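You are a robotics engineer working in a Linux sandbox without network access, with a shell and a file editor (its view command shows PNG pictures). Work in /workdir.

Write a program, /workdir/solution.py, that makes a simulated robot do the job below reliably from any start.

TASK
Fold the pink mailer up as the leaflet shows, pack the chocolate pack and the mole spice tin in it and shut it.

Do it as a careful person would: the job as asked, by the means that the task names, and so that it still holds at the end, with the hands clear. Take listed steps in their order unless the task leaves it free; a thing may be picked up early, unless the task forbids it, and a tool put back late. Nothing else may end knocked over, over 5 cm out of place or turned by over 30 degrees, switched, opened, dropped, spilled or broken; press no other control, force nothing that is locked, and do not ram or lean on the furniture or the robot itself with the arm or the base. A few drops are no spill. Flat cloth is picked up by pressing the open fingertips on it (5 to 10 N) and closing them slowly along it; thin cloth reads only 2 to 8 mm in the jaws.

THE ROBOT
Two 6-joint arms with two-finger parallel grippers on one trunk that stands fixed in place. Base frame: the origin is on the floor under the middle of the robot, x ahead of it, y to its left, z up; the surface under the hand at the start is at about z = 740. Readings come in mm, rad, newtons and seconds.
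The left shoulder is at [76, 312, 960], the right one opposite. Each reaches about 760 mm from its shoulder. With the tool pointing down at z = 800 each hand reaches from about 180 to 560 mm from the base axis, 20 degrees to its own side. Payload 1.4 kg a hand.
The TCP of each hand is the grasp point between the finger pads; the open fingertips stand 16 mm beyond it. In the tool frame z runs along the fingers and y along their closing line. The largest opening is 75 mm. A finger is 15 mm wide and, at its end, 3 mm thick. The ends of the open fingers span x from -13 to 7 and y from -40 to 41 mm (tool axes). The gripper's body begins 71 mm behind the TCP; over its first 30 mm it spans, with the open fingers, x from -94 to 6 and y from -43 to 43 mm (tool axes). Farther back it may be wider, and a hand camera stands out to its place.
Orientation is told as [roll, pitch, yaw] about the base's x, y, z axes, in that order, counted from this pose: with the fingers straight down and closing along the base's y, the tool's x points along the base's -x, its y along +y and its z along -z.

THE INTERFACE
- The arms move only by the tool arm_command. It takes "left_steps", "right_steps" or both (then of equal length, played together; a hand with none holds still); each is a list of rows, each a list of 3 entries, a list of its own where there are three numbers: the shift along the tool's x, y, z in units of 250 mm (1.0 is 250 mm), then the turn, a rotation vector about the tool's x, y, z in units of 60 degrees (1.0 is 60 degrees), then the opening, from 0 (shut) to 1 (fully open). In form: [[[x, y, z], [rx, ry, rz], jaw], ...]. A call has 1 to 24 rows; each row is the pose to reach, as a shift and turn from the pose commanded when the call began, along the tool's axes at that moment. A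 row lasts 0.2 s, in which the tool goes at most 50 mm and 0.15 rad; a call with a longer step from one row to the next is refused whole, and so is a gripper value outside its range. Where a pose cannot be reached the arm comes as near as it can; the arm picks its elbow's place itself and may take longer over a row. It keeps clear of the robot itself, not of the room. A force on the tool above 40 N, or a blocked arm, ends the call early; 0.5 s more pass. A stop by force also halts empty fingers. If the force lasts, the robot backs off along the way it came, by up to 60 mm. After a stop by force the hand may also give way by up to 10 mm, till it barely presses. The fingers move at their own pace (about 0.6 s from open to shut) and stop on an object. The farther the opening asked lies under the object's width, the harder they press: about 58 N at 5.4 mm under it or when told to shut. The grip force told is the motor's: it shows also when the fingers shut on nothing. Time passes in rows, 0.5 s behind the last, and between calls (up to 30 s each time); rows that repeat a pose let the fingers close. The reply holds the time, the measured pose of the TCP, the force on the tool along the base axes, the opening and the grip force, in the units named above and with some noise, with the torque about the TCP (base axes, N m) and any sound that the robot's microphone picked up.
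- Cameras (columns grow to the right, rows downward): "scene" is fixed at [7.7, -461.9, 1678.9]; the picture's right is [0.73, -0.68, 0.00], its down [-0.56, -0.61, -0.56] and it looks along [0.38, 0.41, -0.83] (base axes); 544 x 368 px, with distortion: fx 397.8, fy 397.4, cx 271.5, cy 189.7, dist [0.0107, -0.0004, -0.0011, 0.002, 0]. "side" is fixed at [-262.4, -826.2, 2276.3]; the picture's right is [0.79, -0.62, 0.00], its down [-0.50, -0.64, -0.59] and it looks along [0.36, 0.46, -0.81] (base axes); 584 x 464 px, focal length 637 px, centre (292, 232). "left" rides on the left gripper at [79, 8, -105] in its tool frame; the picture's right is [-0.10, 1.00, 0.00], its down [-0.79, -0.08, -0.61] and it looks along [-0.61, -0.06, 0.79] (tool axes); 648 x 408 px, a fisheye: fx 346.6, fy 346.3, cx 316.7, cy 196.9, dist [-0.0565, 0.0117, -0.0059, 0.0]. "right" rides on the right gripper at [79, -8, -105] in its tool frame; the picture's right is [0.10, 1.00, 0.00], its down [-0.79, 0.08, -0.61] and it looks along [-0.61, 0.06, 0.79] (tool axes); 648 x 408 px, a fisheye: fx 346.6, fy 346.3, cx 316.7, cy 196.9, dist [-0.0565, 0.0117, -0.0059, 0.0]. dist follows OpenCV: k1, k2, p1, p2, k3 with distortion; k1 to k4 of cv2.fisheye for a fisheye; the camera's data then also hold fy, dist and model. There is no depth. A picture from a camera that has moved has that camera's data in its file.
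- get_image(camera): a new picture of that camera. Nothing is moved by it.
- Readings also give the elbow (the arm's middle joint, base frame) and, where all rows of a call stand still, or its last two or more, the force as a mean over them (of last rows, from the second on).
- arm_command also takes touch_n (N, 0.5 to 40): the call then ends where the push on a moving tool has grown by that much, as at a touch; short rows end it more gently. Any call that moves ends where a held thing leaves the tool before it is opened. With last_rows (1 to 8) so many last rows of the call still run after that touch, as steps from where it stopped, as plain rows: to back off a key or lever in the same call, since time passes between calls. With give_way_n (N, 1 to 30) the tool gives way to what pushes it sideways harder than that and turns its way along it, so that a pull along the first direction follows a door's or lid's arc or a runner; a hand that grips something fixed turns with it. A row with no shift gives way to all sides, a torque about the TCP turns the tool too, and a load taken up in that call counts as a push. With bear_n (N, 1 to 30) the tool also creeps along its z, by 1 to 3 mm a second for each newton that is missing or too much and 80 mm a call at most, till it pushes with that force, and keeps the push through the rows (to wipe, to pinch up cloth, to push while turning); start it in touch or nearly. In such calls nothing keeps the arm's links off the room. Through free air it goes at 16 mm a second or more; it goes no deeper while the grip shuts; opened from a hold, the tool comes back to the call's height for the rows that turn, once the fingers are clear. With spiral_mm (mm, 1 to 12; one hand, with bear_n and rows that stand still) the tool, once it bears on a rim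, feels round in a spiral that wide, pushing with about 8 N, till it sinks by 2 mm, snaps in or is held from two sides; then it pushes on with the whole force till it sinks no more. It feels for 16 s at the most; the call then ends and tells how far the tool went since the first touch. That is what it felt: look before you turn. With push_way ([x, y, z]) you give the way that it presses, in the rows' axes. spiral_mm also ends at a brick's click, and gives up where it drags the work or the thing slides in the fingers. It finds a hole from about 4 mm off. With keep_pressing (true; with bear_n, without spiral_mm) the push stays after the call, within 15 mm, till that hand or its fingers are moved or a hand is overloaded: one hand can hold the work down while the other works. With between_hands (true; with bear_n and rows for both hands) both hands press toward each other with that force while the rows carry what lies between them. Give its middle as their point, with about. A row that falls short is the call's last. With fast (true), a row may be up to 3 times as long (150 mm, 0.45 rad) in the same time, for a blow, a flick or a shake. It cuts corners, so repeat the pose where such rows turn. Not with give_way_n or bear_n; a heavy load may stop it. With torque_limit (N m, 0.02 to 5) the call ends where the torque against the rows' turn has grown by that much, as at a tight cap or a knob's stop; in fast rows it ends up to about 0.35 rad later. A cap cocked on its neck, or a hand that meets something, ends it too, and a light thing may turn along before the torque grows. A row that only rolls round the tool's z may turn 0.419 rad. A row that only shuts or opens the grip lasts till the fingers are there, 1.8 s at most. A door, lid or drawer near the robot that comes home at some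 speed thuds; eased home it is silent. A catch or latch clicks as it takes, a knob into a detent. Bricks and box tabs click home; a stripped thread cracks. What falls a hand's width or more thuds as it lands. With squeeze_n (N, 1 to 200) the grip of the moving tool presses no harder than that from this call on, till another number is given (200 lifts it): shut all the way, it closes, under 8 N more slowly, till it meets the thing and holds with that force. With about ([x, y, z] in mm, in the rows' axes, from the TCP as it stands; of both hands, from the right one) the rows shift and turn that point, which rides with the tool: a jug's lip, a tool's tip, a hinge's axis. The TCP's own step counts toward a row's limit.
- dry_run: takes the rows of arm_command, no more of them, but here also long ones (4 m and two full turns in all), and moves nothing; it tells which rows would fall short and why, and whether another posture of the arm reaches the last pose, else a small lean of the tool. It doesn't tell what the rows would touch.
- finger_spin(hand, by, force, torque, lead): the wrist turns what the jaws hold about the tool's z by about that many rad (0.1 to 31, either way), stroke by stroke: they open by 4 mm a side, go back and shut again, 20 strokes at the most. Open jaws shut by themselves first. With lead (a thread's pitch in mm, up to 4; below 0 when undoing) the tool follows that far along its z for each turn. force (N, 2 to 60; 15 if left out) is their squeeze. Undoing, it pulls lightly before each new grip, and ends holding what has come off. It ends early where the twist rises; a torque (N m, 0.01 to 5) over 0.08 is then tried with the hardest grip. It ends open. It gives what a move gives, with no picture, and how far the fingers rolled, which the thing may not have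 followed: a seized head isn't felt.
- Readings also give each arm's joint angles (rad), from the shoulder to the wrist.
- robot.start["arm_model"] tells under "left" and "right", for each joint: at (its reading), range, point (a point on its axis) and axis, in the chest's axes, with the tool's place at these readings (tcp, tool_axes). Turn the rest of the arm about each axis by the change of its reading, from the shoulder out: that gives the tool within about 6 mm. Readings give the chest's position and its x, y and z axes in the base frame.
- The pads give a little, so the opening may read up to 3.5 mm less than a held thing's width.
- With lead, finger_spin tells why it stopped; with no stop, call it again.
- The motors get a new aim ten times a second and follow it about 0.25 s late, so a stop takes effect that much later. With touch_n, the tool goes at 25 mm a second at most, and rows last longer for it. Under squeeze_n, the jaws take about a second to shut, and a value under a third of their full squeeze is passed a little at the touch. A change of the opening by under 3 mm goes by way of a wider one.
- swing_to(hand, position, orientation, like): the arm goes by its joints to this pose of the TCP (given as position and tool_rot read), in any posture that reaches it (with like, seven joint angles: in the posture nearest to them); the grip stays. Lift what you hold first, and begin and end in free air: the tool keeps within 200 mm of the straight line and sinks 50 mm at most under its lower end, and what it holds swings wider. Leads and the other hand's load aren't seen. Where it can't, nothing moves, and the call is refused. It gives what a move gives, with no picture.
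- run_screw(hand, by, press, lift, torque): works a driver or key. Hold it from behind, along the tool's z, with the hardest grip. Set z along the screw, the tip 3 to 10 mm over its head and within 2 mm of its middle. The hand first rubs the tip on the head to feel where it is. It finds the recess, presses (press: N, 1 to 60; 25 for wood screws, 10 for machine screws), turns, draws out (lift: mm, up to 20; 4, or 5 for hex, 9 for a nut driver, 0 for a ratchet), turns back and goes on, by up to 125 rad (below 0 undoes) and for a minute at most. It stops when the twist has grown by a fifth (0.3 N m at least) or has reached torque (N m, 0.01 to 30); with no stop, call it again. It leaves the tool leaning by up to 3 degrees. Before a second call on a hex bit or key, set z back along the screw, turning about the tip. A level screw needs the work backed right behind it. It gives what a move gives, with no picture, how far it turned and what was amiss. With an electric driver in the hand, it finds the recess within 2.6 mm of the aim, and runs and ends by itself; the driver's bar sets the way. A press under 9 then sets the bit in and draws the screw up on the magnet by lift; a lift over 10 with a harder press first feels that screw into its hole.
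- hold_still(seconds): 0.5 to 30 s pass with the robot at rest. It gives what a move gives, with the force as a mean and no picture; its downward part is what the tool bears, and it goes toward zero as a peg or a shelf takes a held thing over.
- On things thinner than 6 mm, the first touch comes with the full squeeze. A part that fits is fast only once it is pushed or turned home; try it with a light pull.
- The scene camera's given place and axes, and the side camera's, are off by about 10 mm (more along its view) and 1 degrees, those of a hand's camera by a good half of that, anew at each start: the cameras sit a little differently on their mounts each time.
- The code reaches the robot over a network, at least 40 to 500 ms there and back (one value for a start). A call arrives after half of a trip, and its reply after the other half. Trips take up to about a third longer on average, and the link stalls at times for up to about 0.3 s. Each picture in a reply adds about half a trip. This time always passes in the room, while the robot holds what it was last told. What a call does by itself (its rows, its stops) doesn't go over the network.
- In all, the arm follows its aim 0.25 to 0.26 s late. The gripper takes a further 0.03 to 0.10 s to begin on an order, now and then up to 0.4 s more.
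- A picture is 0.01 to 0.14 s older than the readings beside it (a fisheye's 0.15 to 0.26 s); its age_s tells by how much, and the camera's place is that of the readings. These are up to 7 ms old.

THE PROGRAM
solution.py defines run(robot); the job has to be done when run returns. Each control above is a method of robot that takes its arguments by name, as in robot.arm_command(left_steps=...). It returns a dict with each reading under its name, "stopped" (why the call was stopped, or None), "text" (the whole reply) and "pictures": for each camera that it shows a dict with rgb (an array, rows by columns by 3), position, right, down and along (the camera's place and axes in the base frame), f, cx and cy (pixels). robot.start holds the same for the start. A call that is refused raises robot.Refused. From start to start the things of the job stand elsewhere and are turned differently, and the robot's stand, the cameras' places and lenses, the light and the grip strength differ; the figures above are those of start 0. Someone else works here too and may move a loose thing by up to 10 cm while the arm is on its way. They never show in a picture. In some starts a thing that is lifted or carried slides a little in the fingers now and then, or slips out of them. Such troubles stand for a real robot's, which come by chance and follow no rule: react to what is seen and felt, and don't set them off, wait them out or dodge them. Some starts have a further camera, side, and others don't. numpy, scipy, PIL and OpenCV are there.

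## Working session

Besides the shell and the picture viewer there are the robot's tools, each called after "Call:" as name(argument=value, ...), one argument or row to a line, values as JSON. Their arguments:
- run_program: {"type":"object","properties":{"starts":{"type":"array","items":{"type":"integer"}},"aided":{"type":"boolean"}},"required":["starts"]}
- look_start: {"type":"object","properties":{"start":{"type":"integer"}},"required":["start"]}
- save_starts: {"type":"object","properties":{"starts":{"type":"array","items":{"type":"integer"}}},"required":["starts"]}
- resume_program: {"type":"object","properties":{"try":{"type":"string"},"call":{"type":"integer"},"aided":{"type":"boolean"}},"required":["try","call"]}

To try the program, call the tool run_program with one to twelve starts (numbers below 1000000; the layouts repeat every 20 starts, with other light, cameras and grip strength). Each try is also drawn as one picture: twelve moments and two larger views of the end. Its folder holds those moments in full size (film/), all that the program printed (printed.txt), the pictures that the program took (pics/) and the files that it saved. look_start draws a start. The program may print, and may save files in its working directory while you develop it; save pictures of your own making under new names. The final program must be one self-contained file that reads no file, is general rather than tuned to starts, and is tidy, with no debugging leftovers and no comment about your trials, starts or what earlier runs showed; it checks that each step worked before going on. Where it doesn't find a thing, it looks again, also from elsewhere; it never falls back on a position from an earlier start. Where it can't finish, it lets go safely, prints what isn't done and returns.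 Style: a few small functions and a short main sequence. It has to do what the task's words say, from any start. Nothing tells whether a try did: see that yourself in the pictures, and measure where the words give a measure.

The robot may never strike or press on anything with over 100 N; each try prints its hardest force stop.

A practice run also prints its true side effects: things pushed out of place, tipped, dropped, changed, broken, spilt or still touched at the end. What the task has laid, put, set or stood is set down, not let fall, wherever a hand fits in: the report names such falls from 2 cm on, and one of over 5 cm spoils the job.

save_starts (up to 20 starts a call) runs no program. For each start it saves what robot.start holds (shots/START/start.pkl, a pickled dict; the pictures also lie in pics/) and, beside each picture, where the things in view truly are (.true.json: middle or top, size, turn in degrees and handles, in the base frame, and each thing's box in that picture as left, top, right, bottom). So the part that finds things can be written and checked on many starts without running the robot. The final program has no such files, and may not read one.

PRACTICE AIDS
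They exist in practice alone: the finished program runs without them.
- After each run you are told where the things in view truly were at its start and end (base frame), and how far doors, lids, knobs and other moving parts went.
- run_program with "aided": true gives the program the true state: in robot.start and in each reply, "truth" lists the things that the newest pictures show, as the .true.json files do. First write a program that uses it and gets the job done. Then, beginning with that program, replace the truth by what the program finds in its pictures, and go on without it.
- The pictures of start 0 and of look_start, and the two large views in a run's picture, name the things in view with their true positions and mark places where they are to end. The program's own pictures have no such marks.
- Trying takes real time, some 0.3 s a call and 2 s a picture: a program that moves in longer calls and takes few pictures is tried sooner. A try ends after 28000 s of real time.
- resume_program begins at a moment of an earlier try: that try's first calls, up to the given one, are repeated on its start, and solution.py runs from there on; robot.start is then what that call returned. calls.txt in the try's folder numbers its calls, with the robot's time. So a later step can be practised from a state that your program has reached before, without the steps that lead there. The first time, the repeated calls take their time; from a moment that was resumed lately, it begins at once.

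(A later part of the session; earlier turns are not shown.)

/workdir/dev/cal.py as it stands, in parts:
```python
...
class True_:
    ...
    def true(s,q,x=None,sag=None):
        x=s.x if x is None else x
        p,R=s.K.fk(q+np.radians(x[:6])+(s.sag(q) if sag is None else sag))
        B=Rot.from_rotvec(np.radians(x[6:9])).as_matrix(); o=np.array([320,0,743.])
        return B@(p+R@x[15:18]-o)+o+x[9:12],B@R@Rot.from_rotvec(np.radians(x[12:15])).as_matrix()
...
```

```bash
cd /workdir; ls; ls dev runs
```

```text
dev
mont.py
pics
runs
shots
solution.py
start0
dev:
__pycache__
bot.py
bot2.py
cal.py
cal0.pkl
fit005.pkl
geo.py
kin.py
t.py
vis.py

runs:
002_start0
003_start0
004_start0
005_start0
006_start0
007_start0
008_start0
009_start0
010_start0
011_start0
012_start0
013_start0
```

```bash
cd /workdir/dev; cat geo.py kin.py bot2.py; cat ../solution.py
```

```text
import numpy as np, cv2, json
from scipy.spatial.transform import Rotation as Rot
from PIL import Image
np.set_printoptions(precision=2,suppress=True,linewidth=160)
D=np.diag([-1.,1,-1])
def Rof(rpy): return Rot.from_euler('xyz',rpy).as_matrix()@D
def Rdeg(r,p,y): return Rof(np.radians([r,p,y]))
def rpy_of(R): return np.degrees(Rot.from_matrix(R@D).as_euler('xyz'))
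def loadpic(path):
    path=path.replace('.png','')
    d=json.load(open(path+'.json')); d['rgb']=np.array(Image.open(path+'.png').convert('RGB'))
    return d
def camR(p):
    R=np.array([p['right'],p['down'],p['along']],float).T
    u,_,vt=np.linalg.svd(R); return u@vt
def proj_c(p,X):
    X=np.asarray(X,float); x,y,z=X[...,0],X[...,1],X[...,2]
    fy=p.get('fy',p['f']); k=p.get('dist')
    if p.get('model')=='fisheye':
        r=np.hypot(x,y)+1e-12; t=np.arctan2(r,z); t2=t*t
        s=t*(1+t2*(k[0]+t2*(k[1]+t2*(k[2]+t2*k[3]))))/r
        a,b=x*s,y*s
    else:
        a,b=x/z,y/z
        if k is not None:
            r2=a*a+b*b; s=1+r2*(k[0]+r2*(k[1]+r2*k[4]))
            a,b=a*s+2*k[2]*a*b+k[3]*(r2+2*a*a), b*s+k[2]*(r2+2*b*b)+2*k[3]*a*b
    return np.stack([p['f']*a+p['cx'],fy*b+p['cy']],-1)
def proj(p,X): return proj_c(p,(np.asarray(X,float)-np.array(p['position']))@camR(p))
def ray_c(p,uv):
    uv=np.asarray(uv,float); fy=p.get('fy',p['f']); k=p.get('dist')
    a=(uv[...,0]-p['cx'])/p['f']; b=(uv[...,1]-p['cy'])/fy
    if p.get('model')=='fisheye':
        d=np.hypot(a,b)+1e-12; t=d.copy()
        for _ in range(12):
            t2=t*t; t=d/(1+t2*(k[0]+t2*(k[1]+t2*(k[2]+t2*k[3]))))
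        s=np.sin(t)/d
        return np.stack([a*s,b*s,np.cos(t)],-1)
    x,y=a,b
    if k is not None:
        for _ in range(6):
            r2=x*x+y*y; s=1+r2*(k[0]+r2*(k[1]+r2*k[4]))
            x,y=(a-2*k[2]*x*y-k[3]*(r2+2*x*x))/s,(b-k[2]*(r2+2*y*y)-2*k[3]*x*y)/s
    v=np.stack([x,y,np.ones_like(x)],-1); return v/np.linalg.norm(v,axis=-1,keepdims=True)
from geo import *
IDX=[0,1,3,4,5,6]
def rotm(a,t):
    x,y,z=a; c,s=np.cos(t),np.sin(t); C=1-c
    return np.array([[c+x*x*C,x*y*C-z*s,x*z*C+y*s],[y*x*C+z*s,c+y*y*C,y*z*C-x*s],[z*x*C-y*s,z*y*C+x*s,c+z*z*C]])
def ortho(R):
    u,_,vt=np.linalg.svd(R); return u@vt
class Kin:
    def __init__(s,start,h):
        m=start['arm_model'][h]; c=np.array(start['chest position'])
        s.q0=np.array(m['at'])[IDX]; s.rng=np.array(m['range'])[IDX]
        s.pt=np.array(m['point'])[IDX]+c; a=np.array(m['axis'])[IDX]; s.ax=a/np.linalg.norm(a,axis=1,keepdims=True)
        s.p0=np.array(m['tcp'])+c; s.R0=ortho(np.array(m['tool_axes']).T)
    def fk(s,q,full=False):
        R=np.eye(3); t=np.zeros(3); P=[];A=[];F=[]
        for i in range(6):
            P.append(R@s.pt[i]+t); A.append(R@s.ax[i])
            Ri=rotm(s.ax[i],q[i]-s.q0[i]); t=t+R@(s.pt[i]-Ri@s.pt[i]); R=R@Ri; F.append((R,t))
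        p=R@s.p0+t
        return (p,R@s.R0,np.array(P),np.array(A),F) if full else (p,R@s.R0)
    def jac(s,q):
        p,R,P,A,_=s.fk(q,True)
        return p,R,np.vstack([np.cross(A,p-P).T,A.T])
    def ik(s,p,R,q=None,it=40):
        q=(s.q0 if q is None else q).copy()
        for _ in range(it):
            pp,RR,J=s.jac(q)
            e=np.r_[(p-pp)/200,Rot.from_matrix(R@RR.T).as_rotvec()]
            if np.abs(e).max()<1e-4: break
            J[:3]/=200
            d=np.linalg.solve(J.T@J+1e-4*np.eye(6),J.T@e)
            q+=d*min(1,.4/np.abs(d).max())
        return q,np.abs(e).max()<1e-3
    def margin(s,q): return np.minimum(q-s.rng[:,0],s.rng[:,1]-q)
from cal import *
from bot import H,interp
import pickle,os
TIP=np.array([3.,0,17])
def A(*a): return np.array(a,float)
def Rz(d): return rotm([0,0,1],np.radians(d))
def Ry(d): return rotm([0,1,0],np.radians(d))
def Rx(d): return rotm([1,0,0],np.radians(d))
def ori(yaw=0,tilt=0,head=0):
    """vertical tool turned by yaw, then leaned by tilt so that the fingers point toward heading"""
    return Rz(head)@Ry(-tilt)@Rz(yaw-head)@D
class Bot:
    def __init__(s,robot,T):
        s.r=robot; s.last=robot.start; s.log=[]; s.T=T; s.truth={}
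        s.Rb=np.eye(3); s.cb=np.zeros(3); s.note(s.last)
        s.cmd={h:s.read(h) for h in H}; s.jaw={h:min(1,s.last[h+'_opening']/75) for h in H}
        s.goal={h:s.T[h].true(s.q(h)) for h in H}
        s.out=open('out.txt','w')
    def say(s,*a): print(*a,file=s.out,flush=True)
    def note(s,r):
        if 'left_position' in r: s.last=r
        s.seen={t['name'].replace('pink mailer ',''):t for t in r.get('truth',[])}; s.truth.update(s.seen)
    def frame(s,x,y,yaw): s.cb=A(x,y,740); s.Rb=Rz(yaw)
    def read(s,h): return np.array(s.last[h+'_position']),Rof(s.last[h+'_tool_rot'])
    def q(s,h): return s.T[h].K.ik(*s.read(h),np.array(s.last[h+'_joint angles'])[IDX])[0]
    def local(s,p,R): return s.Rb.T@(p+R@TIP-s.cb),s.Rb.T@R
    def pose(s,h): return s.local(*s.T[h].true(s.q(h)))
    def aim(s,h): return s.local(*s.goal[h])
    def force(s,h): return s.Rb.T@np.array(s.last[h+'_wrist_force'])
    def play(s,paths,**kw):
        n=max(len(v) for v in paths.values()); W={}
        for h,v in paths.items():
            q=s.q(h); W[h]=[]
            for p,R,j in v+[v[-1]]*(n-len(v)):
                Rw=s.Rb@R; pw=s.cb+s.Rb@p-Rw@TIP
                pr,Rr,q,ok=s.T[h].read(pw,Rw,q)
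                if not ok or s.T[h].K.margin(q).min()<0: raise RuntimeError(f'unreachable {h} {p} {rpy_of(R)} {q}')
                W[h].append((pr,Rr,j,pw,Rw))
        for i in range(0,n,24):
            a={h+'_steps':[[list(s.cmd[h][1].T@(p-s.cmd[h][0])/250),list(Rot.from_matrix(s.cmd[h][1].T@R).as_rotvec()/(np.pi/3)),float(j)] for p,R,j,_,_ in v[i:i+24]] for h,v in W.items()}
            r=s.r.arm_command(**a,**kw); s.note(r)
            for h,v in W.items():
                w=v[i:i+24][-1]; s.cmd[h]=w[:2]; s.jaw[h]=w[2]; s.goal[h]=w[3:]
            extra=[l for l in r['text'].split('\n') if not l.startswith(('t:','left_','right_','chest','left joints','right joints','stops so far'))]
            if extra: s.say('  EXTRA',extra)
            if 'out of reach' in r['text']: raise RuntimeError('out of reach')
            if r['stopped']:
                for h in paths: s.cmd[h]=s.read(h); s.goal[h]=s.T[h].true(s.q(h))
                return False
        return True
    def line(s,h,pts,step=35,rstep=.12):
        out=[];a=(*s.aim(h),s.jaw[h])
        for b in pts:
            b=(a[0] if b[0] is None else np.array(b[0],float),a[1] if len(b)<2 or b[1] is None else b[1],a[2] if len(b)<3 or b[2] is None else b[2])
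            out+=interp(a,b,step,rstep); a=b
        return out
    def go(s,h,p,R=None,j=None,step=35,rstep=.12,**kw): return s.play({h:s.line(h,[(p,R,j)],step,rstep)},**kw)
    def via(s,h,pts,step=35,rstep=.12,**kw): return s.play({h:s.line(h,pts,step,rstep)},**kw)
    def both(s,l,r,step=35,rstep=.12,**kw): return s.play({'left':s.line('left',l,step,rstep),'right':s.line('right',r,step,rstep)},**kw)
    def pic(s,cam):
        r=s.r.get_image(camera=cam); s.note(r); s.log.append((cam,r,{k:v for k,v in s.last.items() if k!='pictures'}))
        return r['pictures'][cam]
    def angles(s,only=None):
        short=lambda n:''.join(w[0] for w in n.split()).upper() if ' ' in n else n
        m=s.seen.get('pink mailer'); o=''
        if m: o="box %.0f,%.0f,%.0f "%tuple(s.Rb.T@(A(*m['centre'])-s.cb))+f"{m['yaw']+90:.0f} t{m['tilt']} "
        return o+' '.join(f"{short(n)}={t['now']:.0f}" for n,t in sorted(s.seen.items()) if 'now' in t and abs(t['now'])>.9)
    def show(s,h,tag=''):
        p,R=s.pose(h); f=lambda v,n=1:','.join(f'{x:.{n}f}' for x in v); s.say(tag,h[0],f(p),'e',f(s.aim(h)[0]-p),'F',f(s.force(h),0),s.angles())
    def save(s,name='log.pkl'): pickle.dump(s.log,open(name,'wb'))
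import sys; sys.path.insert(0,'/workdir/dev')
from bot2 import *
def run(robot):
    b=Bot(robot,pickle.load(open('/workdir/dev/cal0.pkl','rb'))); b.frame(318.3,10,-1.8)
    h='left'
    b.via(h,[((80,50,60),ori(0,30,-90),0),((80,50,10),)]); b.go(h,(80,50,-3),step=3)
    h='right'
    lean=55; R=ori(0,lean,90); o=R@A(0,37.5,0)
    def at(a,r,t=0): a=np.radians(a); return A(75,-85-r*np.cos(a)-t*np.sin(a),1.5+r*np.sin(a)-t*np.cos(a))+o
    def say(t): b.say(t,(b.pose(h)[0]-o).round(1),b.force(h).round(),b.seen['right back ear']['now'],b.angles())
    b.via(h,[(A(75,-150,40)+o,R,1),(A(75,-140,8)+o,)])
    b.via(h,[(A(75,-137,1.5)+o,),(A(75,-128,1.5)+o,)],step=2); say('edge')
    for a in (20,40,60):
        b.via(h,[(at(x,43.5),) for x in np.arange(a-17.5,a+1,2.5)]); say(a)
    b.via(h,[(at(60,60),),(at(15,60),)]); say('off')
    prev=20
    for a in (70,90,110,130,150):
        b.via(h,[(at(x,33,2),) for x in np.arange(prev,a+1,5)]); say(a)
        b.via(h,[(at(x,33,2),) for x in np.arange(a,a-51,-10)]); prev=a-50; say('  released')
        if a==110:
            b.note(robot.hold_still(seconds=20)); say('  20s free')
            b.via(h,[(at(x,33,2),) for x in np.arange(prev,a+1,5)]); say(a); b.note(robot.hold_still(seconds=15)); say('held 15s')
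            b.via(h,[(at(x,33,2),) for x in np.arange(a,a-51,-10)]); say('  released')
    b.note(robot.hold_still(seconds=30)); say('30s'); b.pic('right')
    b.save()
```

```bash
cd /workdir/dev; cat vis.py cal.py; cat ../runs/005_start0/solution.py
```

```text
from kin import *
from scipy.ndimage import map_coordinates
from scipy.optimize import least_squares
# straight outline pieces, left half (v>0); pink lies to the right-hand side when walking from a to b with u up, v left
SEG=[((-113.5,14),(-113.5,84)),((-111,88),(-109,110)),((-108,113),(-98,128)),((-94,130),(-60,130)),
 ((-51.5,134),(-51.5,149)),((-48,161),(-45,217)),((-43,219.5),(-14,219.5)),((14,219.5),(43,219.5)),((45,217),(48,161)),((51.5,149),(51.5,134)),
 ((60,130),(94,130)),((98,128),(108,113)),((128,104),(154,128)),((160,130),(185,130)),((189,127),(204,84)),((218,73),(248,73)),((270,52),(270,0))]
def outline_pts(seg=SEG,step=6):
    P=[];T=[];I=[]
    for k,(a,b) in enumerate(seg):
        a=np.array(a,float);b=np.array(b,float); L=np.linalg.norm(b-a); n=max(2,int(L/step)+1)
        for s in (1,-1):
            for t in np.linspace(0,1,n):
                P.append((a+(b-a)*t)*[1,s]); d=(b-a)/L; T.append(np.array([-d[1],d[0]])*[1,s]); I.append(k)
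    return np.array(P),np.array(T),np.array(I)   # point, outward normal
def pinkness(rgb):
    f=rgb.astype(np.float32); return f[...,0]-f[...,1]
def edge_search(img,uv,n,rad,mask=None):
    s=np.arange(-rad-3,rad+3.01,.5); X=uv[:,None]+n[:,None]*s[None,:,None]
    v=map_coordinates(img,[X[...,1],X[...,0]],order=1,cval=np.nan)
    g=v[:,:-4]-v[:,4:]; sc=s[2:-2]; g=g[:,2:-2]; sc=sc[2:-2]
    bad=np.isnan(g).any(1); g=np.nan_to_num(g)
    if mask is not None: bad|=(map_coordinates(mask,[X[...,1],X[...,0]],order=0,cval=1)>0).any(1)
    k=np.clip(g.argmax(1),1,len(sc)-2); i=np.arange(len(k))
    a,b,c=g[i,k-1],g[i,k],g[i,k+1]
    off=sc[k]+.5*np.clip(.5*(a-c)/np.minimum(a-2*b+c,-1e-6),-1,1)
    return off,np.where(bad,0,b)
def darkmask(rgb):
    m=(cv2.GaussianBlur(rgb.max(2),(0,0),1)<85).astype(np.uint8)
    return cv2.dilate(cv2.morphologyEx(m,cv2.MORPH_OPEN,np.ones((7,7))),np.ones((5,5)))
def fitcam(p,R,c,P,N,rads=(25,12,6,3,3),z=0):
    # R,c: camera axes / position in blank frame
    img=cv2.GaussianBlur(pinkness(p['rgb']),(0,0),.7); mask=darkmask(p['rgb'])
    X=np.c_[P,np.full(len(P),z)]; XN=np.c_[P+N,X[:,2]]; XT=np.c_[P+N[:,::-1]*[1,-1],X[:,2]]
    for rad in rads:
        uv=proj_c(p,(X-c)@R); t=proj_c(p,(XT-c)@R)-uv; n=t[:,::-1]*[1,-1]; n/=np.linalg.norm(n,axis=1,keepdims=True)
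        n*=np.sign(((proj_c(p,(XN-c)@R)-uv)*n).sum(1))[:,None]
        off,st=edge_search(img,uv,n,rad,mask); ok=st>18
        tgt=uv+n*off[:,None]
        def res(x):
            R2=Rot.from_rotvec(x[:3]/200).as_matrix()@R
            return np.r_[((proj_c(p,(X[ok]-c-x[3:])@R2)-tgt[ok])*n[ok]).sum(1),x*.01]
        r=least_squares(res,np.zeros(6),loss='cauchy',f_scale=max(.5,rad/6))
        R=Rot.from_rotvec(r.x[:3]/200).as_matrix()@R; c=c+r.x[3:]
    # residual in mm on the plane
    d=ray_c(p,tgt)@R.T; Q=c+d*((z-c[2])/d[:,2])[:,None]
    return R,c,ok,((Q[:,:2]-P)*N).sum(1),np.median(np.abs(r.fun[:-6]))
from vis import *
from bot import seedq
SEG=[((-113.8,14),(-113.8,82)),((-111.6,89),(-110.3,103)),((-106.9,112.6),(-97.8,128.3)),((-94,131.9),(-60,131.9)),
 ((-52.8,135),(-52.8,149)),((-48.4,162),(-45.6,216)),((-43,218.5),(-14,218.5)),((14,218.5),(43,218.5)),((45.8,216),(48.6,162)),((53,149),(53,135)),
 ((60,132.1),(94,132.1)),((98.7,128.6),(107.7,112.9)),((129.3,107),(141,118)),((143,119.8),(155,128.4)),((161,130.9),(186,130.9)),((189.9,127.5),(205.2,84.4)),((219,72.5),(248,72.5)),((271.3,48),(271.3,3))]
OP,ON,_=outline_pts(SEG)
ZS=np.r_[np.arange(12,-11,-2.),np.arange(-18,-49,-3.)]
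TH=np.where(ZS>-13,2.27+(12-ZS)*.166,8.68+(-18-ZS)*.404); SL=np.where(ZS>-13,.165,.384)
def finger_pts(op):
    P=[];N=[]
    for s in (1,-1):
        for z,t,sl in zip(ZS,TH,SL):
            P.append([7,s*(op/2+t),z]); N.append([0,s*np.cos(sl),np.sin(sl)])
        for k in range(4): P.append([7,s*(op/2+.8),15]); N.append([0,0,1])
    return np.array(P),np.array(N)
def fit_mount(shots,R0,c0):
    R,c=R0,c0
    for rad in (22,12,5,4):
        obs=[]
        for p,op in shots:
            img=-cv2.GaussianBlur(p['rgb'][...,0].astype(np.float32),(0,0),.6)
            P,N=finger_pts(op); T=np.cross(N,[1,0,0])
            uv=proj_c(p,(P-c)@R); t=proj_c(p,(P+T-c)@R)-uv; n=t[:,::-1]*[1,-1]; n/=np.linalg.norm(n,axis=1,keepdims=True)
            n*=np.sign(((proj_c(p,(P+N-c)@R)-uv)*n).sum(1))[:,None]
            off,st=edge_search(img,uv,n,rad); obs.append((P,uv+n*off[:,None],n,st>20))
        def un(x): return Rot.from_rotvec(np.radians(x[:3])).as_matrix()@R0,c0+x[3:]
        def res(x):
            R2,c2=un(x)
            return np.concatenate([(((proj_c(p,(P-c2)@R2)-tg)*n).sum(1))[ok] for P,tg,n,ok in obs])
        s=max(.5,rad/8)
        def rob(x):
            e=res(x); return np.r_[np.sign(e)*s*np.sqrt(np.log1p((e/s)**2)),x*[1,3,1,.05,.05,.05]]
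        r=least_squares(rob,np.zeros(6) if rad==22 else r.x); R,c=un(r.x)
    return R,c,np.median(np.abs(res(r.x)))
SAG=np.radians([0,.05,0,.75,.6,0])
class True_:
    """maps read poses to true ones"""
    def __init__(s,K,mount): s.K=K; s.nom=mount; s.mount=mount; s.x=np.zeros(18); s.data=[]
    def sag(s,q):
        p,R,Pp,A,F=s.K.fk(q,True)
        ms=np.array([1.5,1,.45,.4,.7]); C=np.array([(Pp[1]+Pp[2])/2,(Pp[2]+Pp[3])/2,Pp[4],Pp[5],p-R[:,2]*110-R[:,0]*44])
        t=np.zeros(6)
        for j in range(1,6):
            m=(ms[j-1:,None]*(C[j-1:]-Pp[j])).sum(0); t[j]=9.81e-3*(-m[1]*A[j][0]+m[0]*A[j][1])
        return SAG*t
    def true(s,q,x=None,sag=None):
        x=s.x if x is None else x
        p,R=s.K.fk(q+np.radians(x[:6])+(s.sag(q) if sag is None else sag))
        B=Rot.from_rotvec(np.radians(x[6:9])).as_matrix(); o=np.array([320,0,743.])
        return B@(p+R@x[15:18]-o)+o+x[9:12],B@R@Rot.from_rotvec(np.radians(x[12:15])).as_matrix()
    def read(s,p,R,q):
        x=s.x; B=Rot.from_rotvec(np.radians(x[6:9])).as_matrix(); o=np.array([320,0,743.])
        R=B.T@R@Rot.from_rotvec(np.radians(x[12:15])).as_matrix().T; p=B.T@(p-o-x[9:12])+o-R@x[15:18]
        q,ok=s.K.ik(p,R,q+np.radians(x[:6])); q=q-np.radians(x[:6]); q=q-s.sag(q)
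        return (*s.K.fk(q),q,ok)
    def q_of(s,pic,q):
        R=camR(pic)@s.nom[0].T; return s.K.ik(np.array(pic['position'])-R@s.nom[1],R,q)[0]
    def cam(s,q):
        p,R=s.true(q); return R@s.mount[0],p+R@s.mount[1]
    def add(s,q,Rc,c,w=1):
        s.data.append((q,s.sag(q),Rc,c,w))
    def fit(s):
        def res(x):
            o=[]
            for q,sg,Rc,c,w in s.data:
                p,R=s.true(q,x,sg); Rt=Rc@s.mount[0].T
                o+=[w*(p-(c-Rt@s.mount[1])),w*2*np.degrees(Rot.from_matrix(R@Rt.T).as_rotvec())]
            return np.r_[np.concatenate(o),x*np.repeat([.3,.25,.35,.06,.5,.2],3)]
        r=least_squares(res,s.x); s.x=r.x
        return r.fun[:-18].reshape(-1,6)
def nominal_mount(S,h):
    p=S['pictures'][h]; pt,Rt=np.array(S[h+'_position']),Rof(S[h+'_tool_rot'])
    return Rt.T@camR(p),Rt.T@(p['position']-pt)
import sys; sys.path.insert(0,'/workdir/dev')
from bot import *
def run(robot):
    pickle.dump(robot.start,open("start.pkl","wb"))
    b=Bot(robot)
    for h,s in (('left',1),('right',-1)):
        for p,rpy in [((400,60*s,930),(0,-5,0)),((340,40*s,900),(0,10,0)),((330,100*s,880),(-15*s,0,-80*s)),((430,20*s,860),(0,0,0)),((400,0,850),(-30*s,0,-30*s)),((300,-60*s,830),(-20*s,-10,-60*s)),((280,100*s,830),(0,0,40*s)),((330,160*s,830),(-45*s,0,0)),((300,0,820),(0,-30,0)),((340,140*s,820),(0,25,0)),((300,40*s,800),(0,0,0))]:
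            b.go(h,p,Rdeg(*rpy)); b.pic(h)
        for j in (.66,.33,0):
            b.go(h,p,None,j); b.pic(h)
        b.go(h,(300,400*s,900),Rdeg(0,0,0),1)
    b.save()
```

View /workdir/start0/pics/000_scene.png

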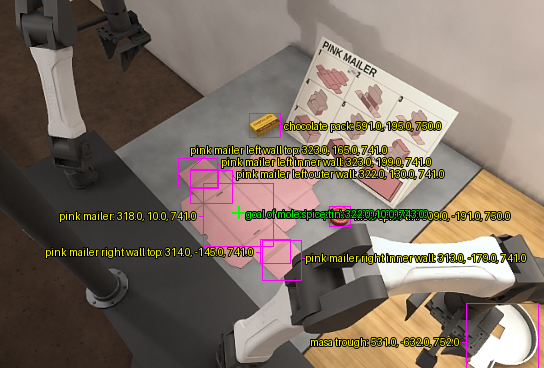

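```bash
cd /workdir; ls pics runs/013_start0 runs/013_start0/film; cat shots/0/pics/000_scene.true.json | head -c 5000; python3 -c "
import pickle
S=pickle.load(open('shots/0/start.pkl','rb'))
print(S['text'][:3000]); print(S['arm_model']['left'])"
```

```text
pics:
a.png
all_scene.png
b.png

runs/013_start0:
calls.txt
film
film.png
log.pkl
out.txt
pics
printed.txt
solution.py

runs/013_start0/film:
00_0s.png
01_6s.png
02_12s.png
03_17s.png
04_25s.png
05_31s.png
06_60s.png
07_79s.png
08_85s.png
09_92s.png
10_125s.png
11_126s.png
{"time_s": 0.0, "things": [{"name": "pink mailer", "centre": [318.0, 10.0, 741.0], "size": [176.0, 103.0, 3.0], "yaw": -92.0, "tilt": 0, "foot_top_z": [740.0, 743.0], "box": [203, 183, 273, 246]}, {"name": "chocolate pack", "centre": [591.0, 195.0, 750.0], "size": [85.0, 48.0, 20.0], "yaw": -7.0, "tilt": 0, "foot_top_z": [740.0, 760.0], "box": [249, 113, 280, 137]}, {"name": "pink mailer inside", "top": [322.0, 10.0, 743.0], "size": [132.0, 76.0], "yaw": -92.0}, {"name": "mole spice tin", "centre": [509.0, -191.0, 750.0], "size": [55.0, 55.0, 20.0], "yaw": -144.0, "tilt": 0, "foot_top_z": [740.0, 760.0], "box": [329, 206, 350, 226]}, {"name": "masa trough", "centre": [531.0, -632.0, 752.0], "size": [158.0, 187.0, 24.0], "yaw": -82.0, "tilt": 0, "foot_top_z": [740.0, 764.0], "box": [466, 303, 538, 376]}, {"name": "pink mailer left inner wall", "centre": [323.0, 199.0, 741.0], "handles": [[324.0, 222.0, 741.0]], "moves": "turns", "axis": [1.0, -0.03, 0.0], "pivot": [323.0, 168.0, 741.0], "now": -0.0, "shut_open": [90.0, 0.0], "box": [178, 158, 217, 187]}, {"name": "pink mailer right inner wall", "centre": [313.0, -179.0, 741.0], "handles": [[312.0, -202.0, 741.0]], "moves": "turns", "axis": [-1.0, 0.03, 0.0], "pivot": [314.0, -148.0, 741.0], "now":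 -0.0, "shut_open": [90.0, 0.0], "box": [262, 240, 301, 280]}, {"name": "crank grip", "centre": [705.0, -535.0, 767.0], "size": [26.0, 26.0, 55.0], "yaw": -90.0, "tilt": 0, "foot_top_z": [740.0, 795.0]}, {"name": "pink mailer left wall top", "centre": [323.0, 165.0, 741.0], "moves": "turns", "axis": [1.0, -0.03, 0.0], "pivot": [322.0, 161.0, 741.0], "now": -0.0, "shut_open": [90.0, 0.0], "box": [190, 169, 218, 188]}, {"name": "pink mailer right wall top", "centre": [314.0, -145.0, 741.0], "moves": "turns", "axis": [-1.0, 0.03, 0.0], "pivot": [314.0, -141.0, 741.0], "now": -0.0, "shut_open": [90.0, 0.0], "box": [260, 239, 290, 263]}, {"name": "pink mailer left outer wall", "centre": [322.0, 130.0, 741.0], "moves": "turns", "axis": [1.0, -0.03, 0.0], "pivot": [321.0, 98.0, 741.0], "now": -0.0, "shut_open": [90.0, 0.0], "box": [190, 170, 232, 203]}]}t: 0.0
left_position: [325.2, 532.0, 952.4]
left_tool_rot: [0.009, -0.002, 0.004]
left_wrist_force: [-0.4, -0.1, 0.0]
left_wrist_torque: [-0.01, 0.04, 0.01]
left_opening: 75.3
left_gripper_force: 0.1
left_joint angles: [-0.641, 0.442, 0.0, 1.393, 1.3, 1.576, -0.637]
left_elbow: [166.8, 380.6, 1199.7]
right_position: [331.3, -520.1, 952.7]
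right_tool_rot: [-0.012, -0.002, -0.004]
right_wrist_force: [0.3, -0.4, -0.7]
right_wrist_torque: [-0.04, 0.0, 0.01]
right_opening: 75.0
right_gripper_force: 0.0
right_joint angles: [-0.606, 0.431, 0.0, 1.405, 1.297, 1.58, -0.602]
right_elbow: [164.1, -376.8, 1201.4]
chest position: [-0.1, -0.0, 960.0]
chest axes: [[1.0, 0.0, 0.0], [0.0, 1.0, 0.0], [0.0, 0.0, 1.0]]
{'at': [-0.64141, 0.44122, 0.0, 1.3933, 1.30027, 1.57621, -0.63792], 'range': [[-2.58309, 3.01942], [-1.53589, 2.05949], [0.0, 0.0], [0.03491, 3.05433], [-1.53589, 1.53589], [0.03491, 3.10669], [-2.05949, 2.05949]], 'point': [[60.0, 300.0, -40.9], [76.0, 311.9, 0.0], [76.0, 311.9, 0.0], [166.4, 379.4, 238.7], [368.4, 530.3, 232.7], [400.5, 554.2, 159.0], [368.9, 530.9, 123.5]], 'axis': [[0.0, 0.0, -1.0], [-0.5983, 0.8013, 0.0], [0.0, 0.0, 0.0], [-0.5983, 0.8013, 0.0], [-0.5983, 0.8013, 0.0], [0.8013, 0.5983, 0.0066], [-0.0021, -0.0083, 1.0]], 'slides': [False, False, False, False, False, False, False], 'tcp': [325.2, 531.8, -7.6], 'tool_axes': [[-1.0, -0.0035, -0.0021], [-0.0035, 1.0, 0.0083], [0.0021, 0.0083, -1.0]]}
```

```bash
cd /workdir; grep -il "gift" -r runs --include=*.txt; grep -h "box" runs/*/out.txt | awk '{for(i=1;i<=NF;i++) if($i=="box") print $(i+1),$(i+2)}' | sort | uniq -c | sort -k2 | tail -20
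python3 - <<'E'
import json,glob,numpy as np
for s in range(20):
    T={}
    for f in glob.glob(f'shots/{s}/pics/*.true.json'):
        for t in json.load(open(f))['things']: T[t['name']]=t
    o=''
    for n,t in T.items():
        if n.startswith('pink mailer '): continue
        c=t.get('centre',t.get('top'))
        o+=f" {n[:9]}({c[0]:.0f},{c[1]:.0f},{t.get('yaw',0)+(90 if n=='pink mailer' else 0):.0f})"
    print(s,o)
E
```

```text
     34 -0,-0,1 -2
     22 -0,-0,2 -2
      1 -0,1,1 -2
      4 -0,1,2 -2
      1 -0,2,1 -1
      1 -1,9,1 -1
      9 -4,27,1 -1
      1 -4,27,1 0
      4 -4,28,1 -1
      1 -4,28,2 -1
      5 0,19,2 -3
      2 0,20,2 -3
     14 1,0,2 -2
      1 1,2,2 -2
      2 1,4,2 -2
     31 [-0. -0.
      2 [-0. -4.
      7 [-0. -5.
      3 [-0. -6.
0  pink mail(318,10,-2) chocolate(591,195,-7) mole spic(509,-191,-144) masa trou(531,-632,-82) crank gri(705,-535,-90)
1  pink mail(354,82,-3) chocolate(542,261,-45) mole spic(488,-272,60)
2  pink mail(336,191,-24) chocolate(547,422,-157) mole spic(462,-102,-119)
3  pink mail(392,-38,-39) chocolate(357,235,42) mole spic(637,-273,-164)
4  pink mail(348,-1,-10) chocolate(493,284,46) mole spic(489,-240,-161)
5  pink mail(377,174,-35) chocolate(672,305,140) mole spic(556,-166,67) masa trou(581,-582,-82)
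6  pink mail(286,159,9) chocolate(521,312,-81) mole spic(430,-193,107)
7  pink mail(296,87,12) chocolate(460,300,25) mole spic(625,-255,-150)
8  pink mail(275,62,15) chocolate(454,324,-133) mole spic(499,-179,165)
9  pink mail(298,-34,28) chocolate(520,227,-29) mole spic(571,-192,-75) masa trou(531,-632,-82)
10  pink mail(401,97,-14) chocolate(565,362,110) mole spic(466,-138,-64) masa trou(631,-582,-82)
11  pink mail(322,80,25) chocolate(463,318,-155) mole spic(417,-225,126)
12  pink mail(298,223,27) chocolate(496,452,172) mole spic(416,-69,97)
13  pink mail(328,-140,16) chocolate(453,203,58) mole spic(558,-345,-70)
14  pink mail(340,68,-1) chocolate(599,174,-7) mole spic(492,-245,40) masa trou(581,-682,-82)
15  pink mail(270,-3,36) chocolate(471,317,20) mole spic(342,-289,-33)
16  pink mail(317,11,8) chocolate(565,230,110) mole spic(509,-176,52) masa trou(581,-682,-82)
17  pink mail(377,90,12) chocolate(558,370,-118) mole spic(464,-211,14) masa trou(581,-582,-82) crank gri(755,-485,-90)
18  pink mail(309,75,-13) chocolate(464,222,-88) mole spic(475,-247,-95)
19  pink mail(359,41,-10) chocolate(512,325,13) mole spic(571,-147,-39) masa trou(581,-582,-82)
```

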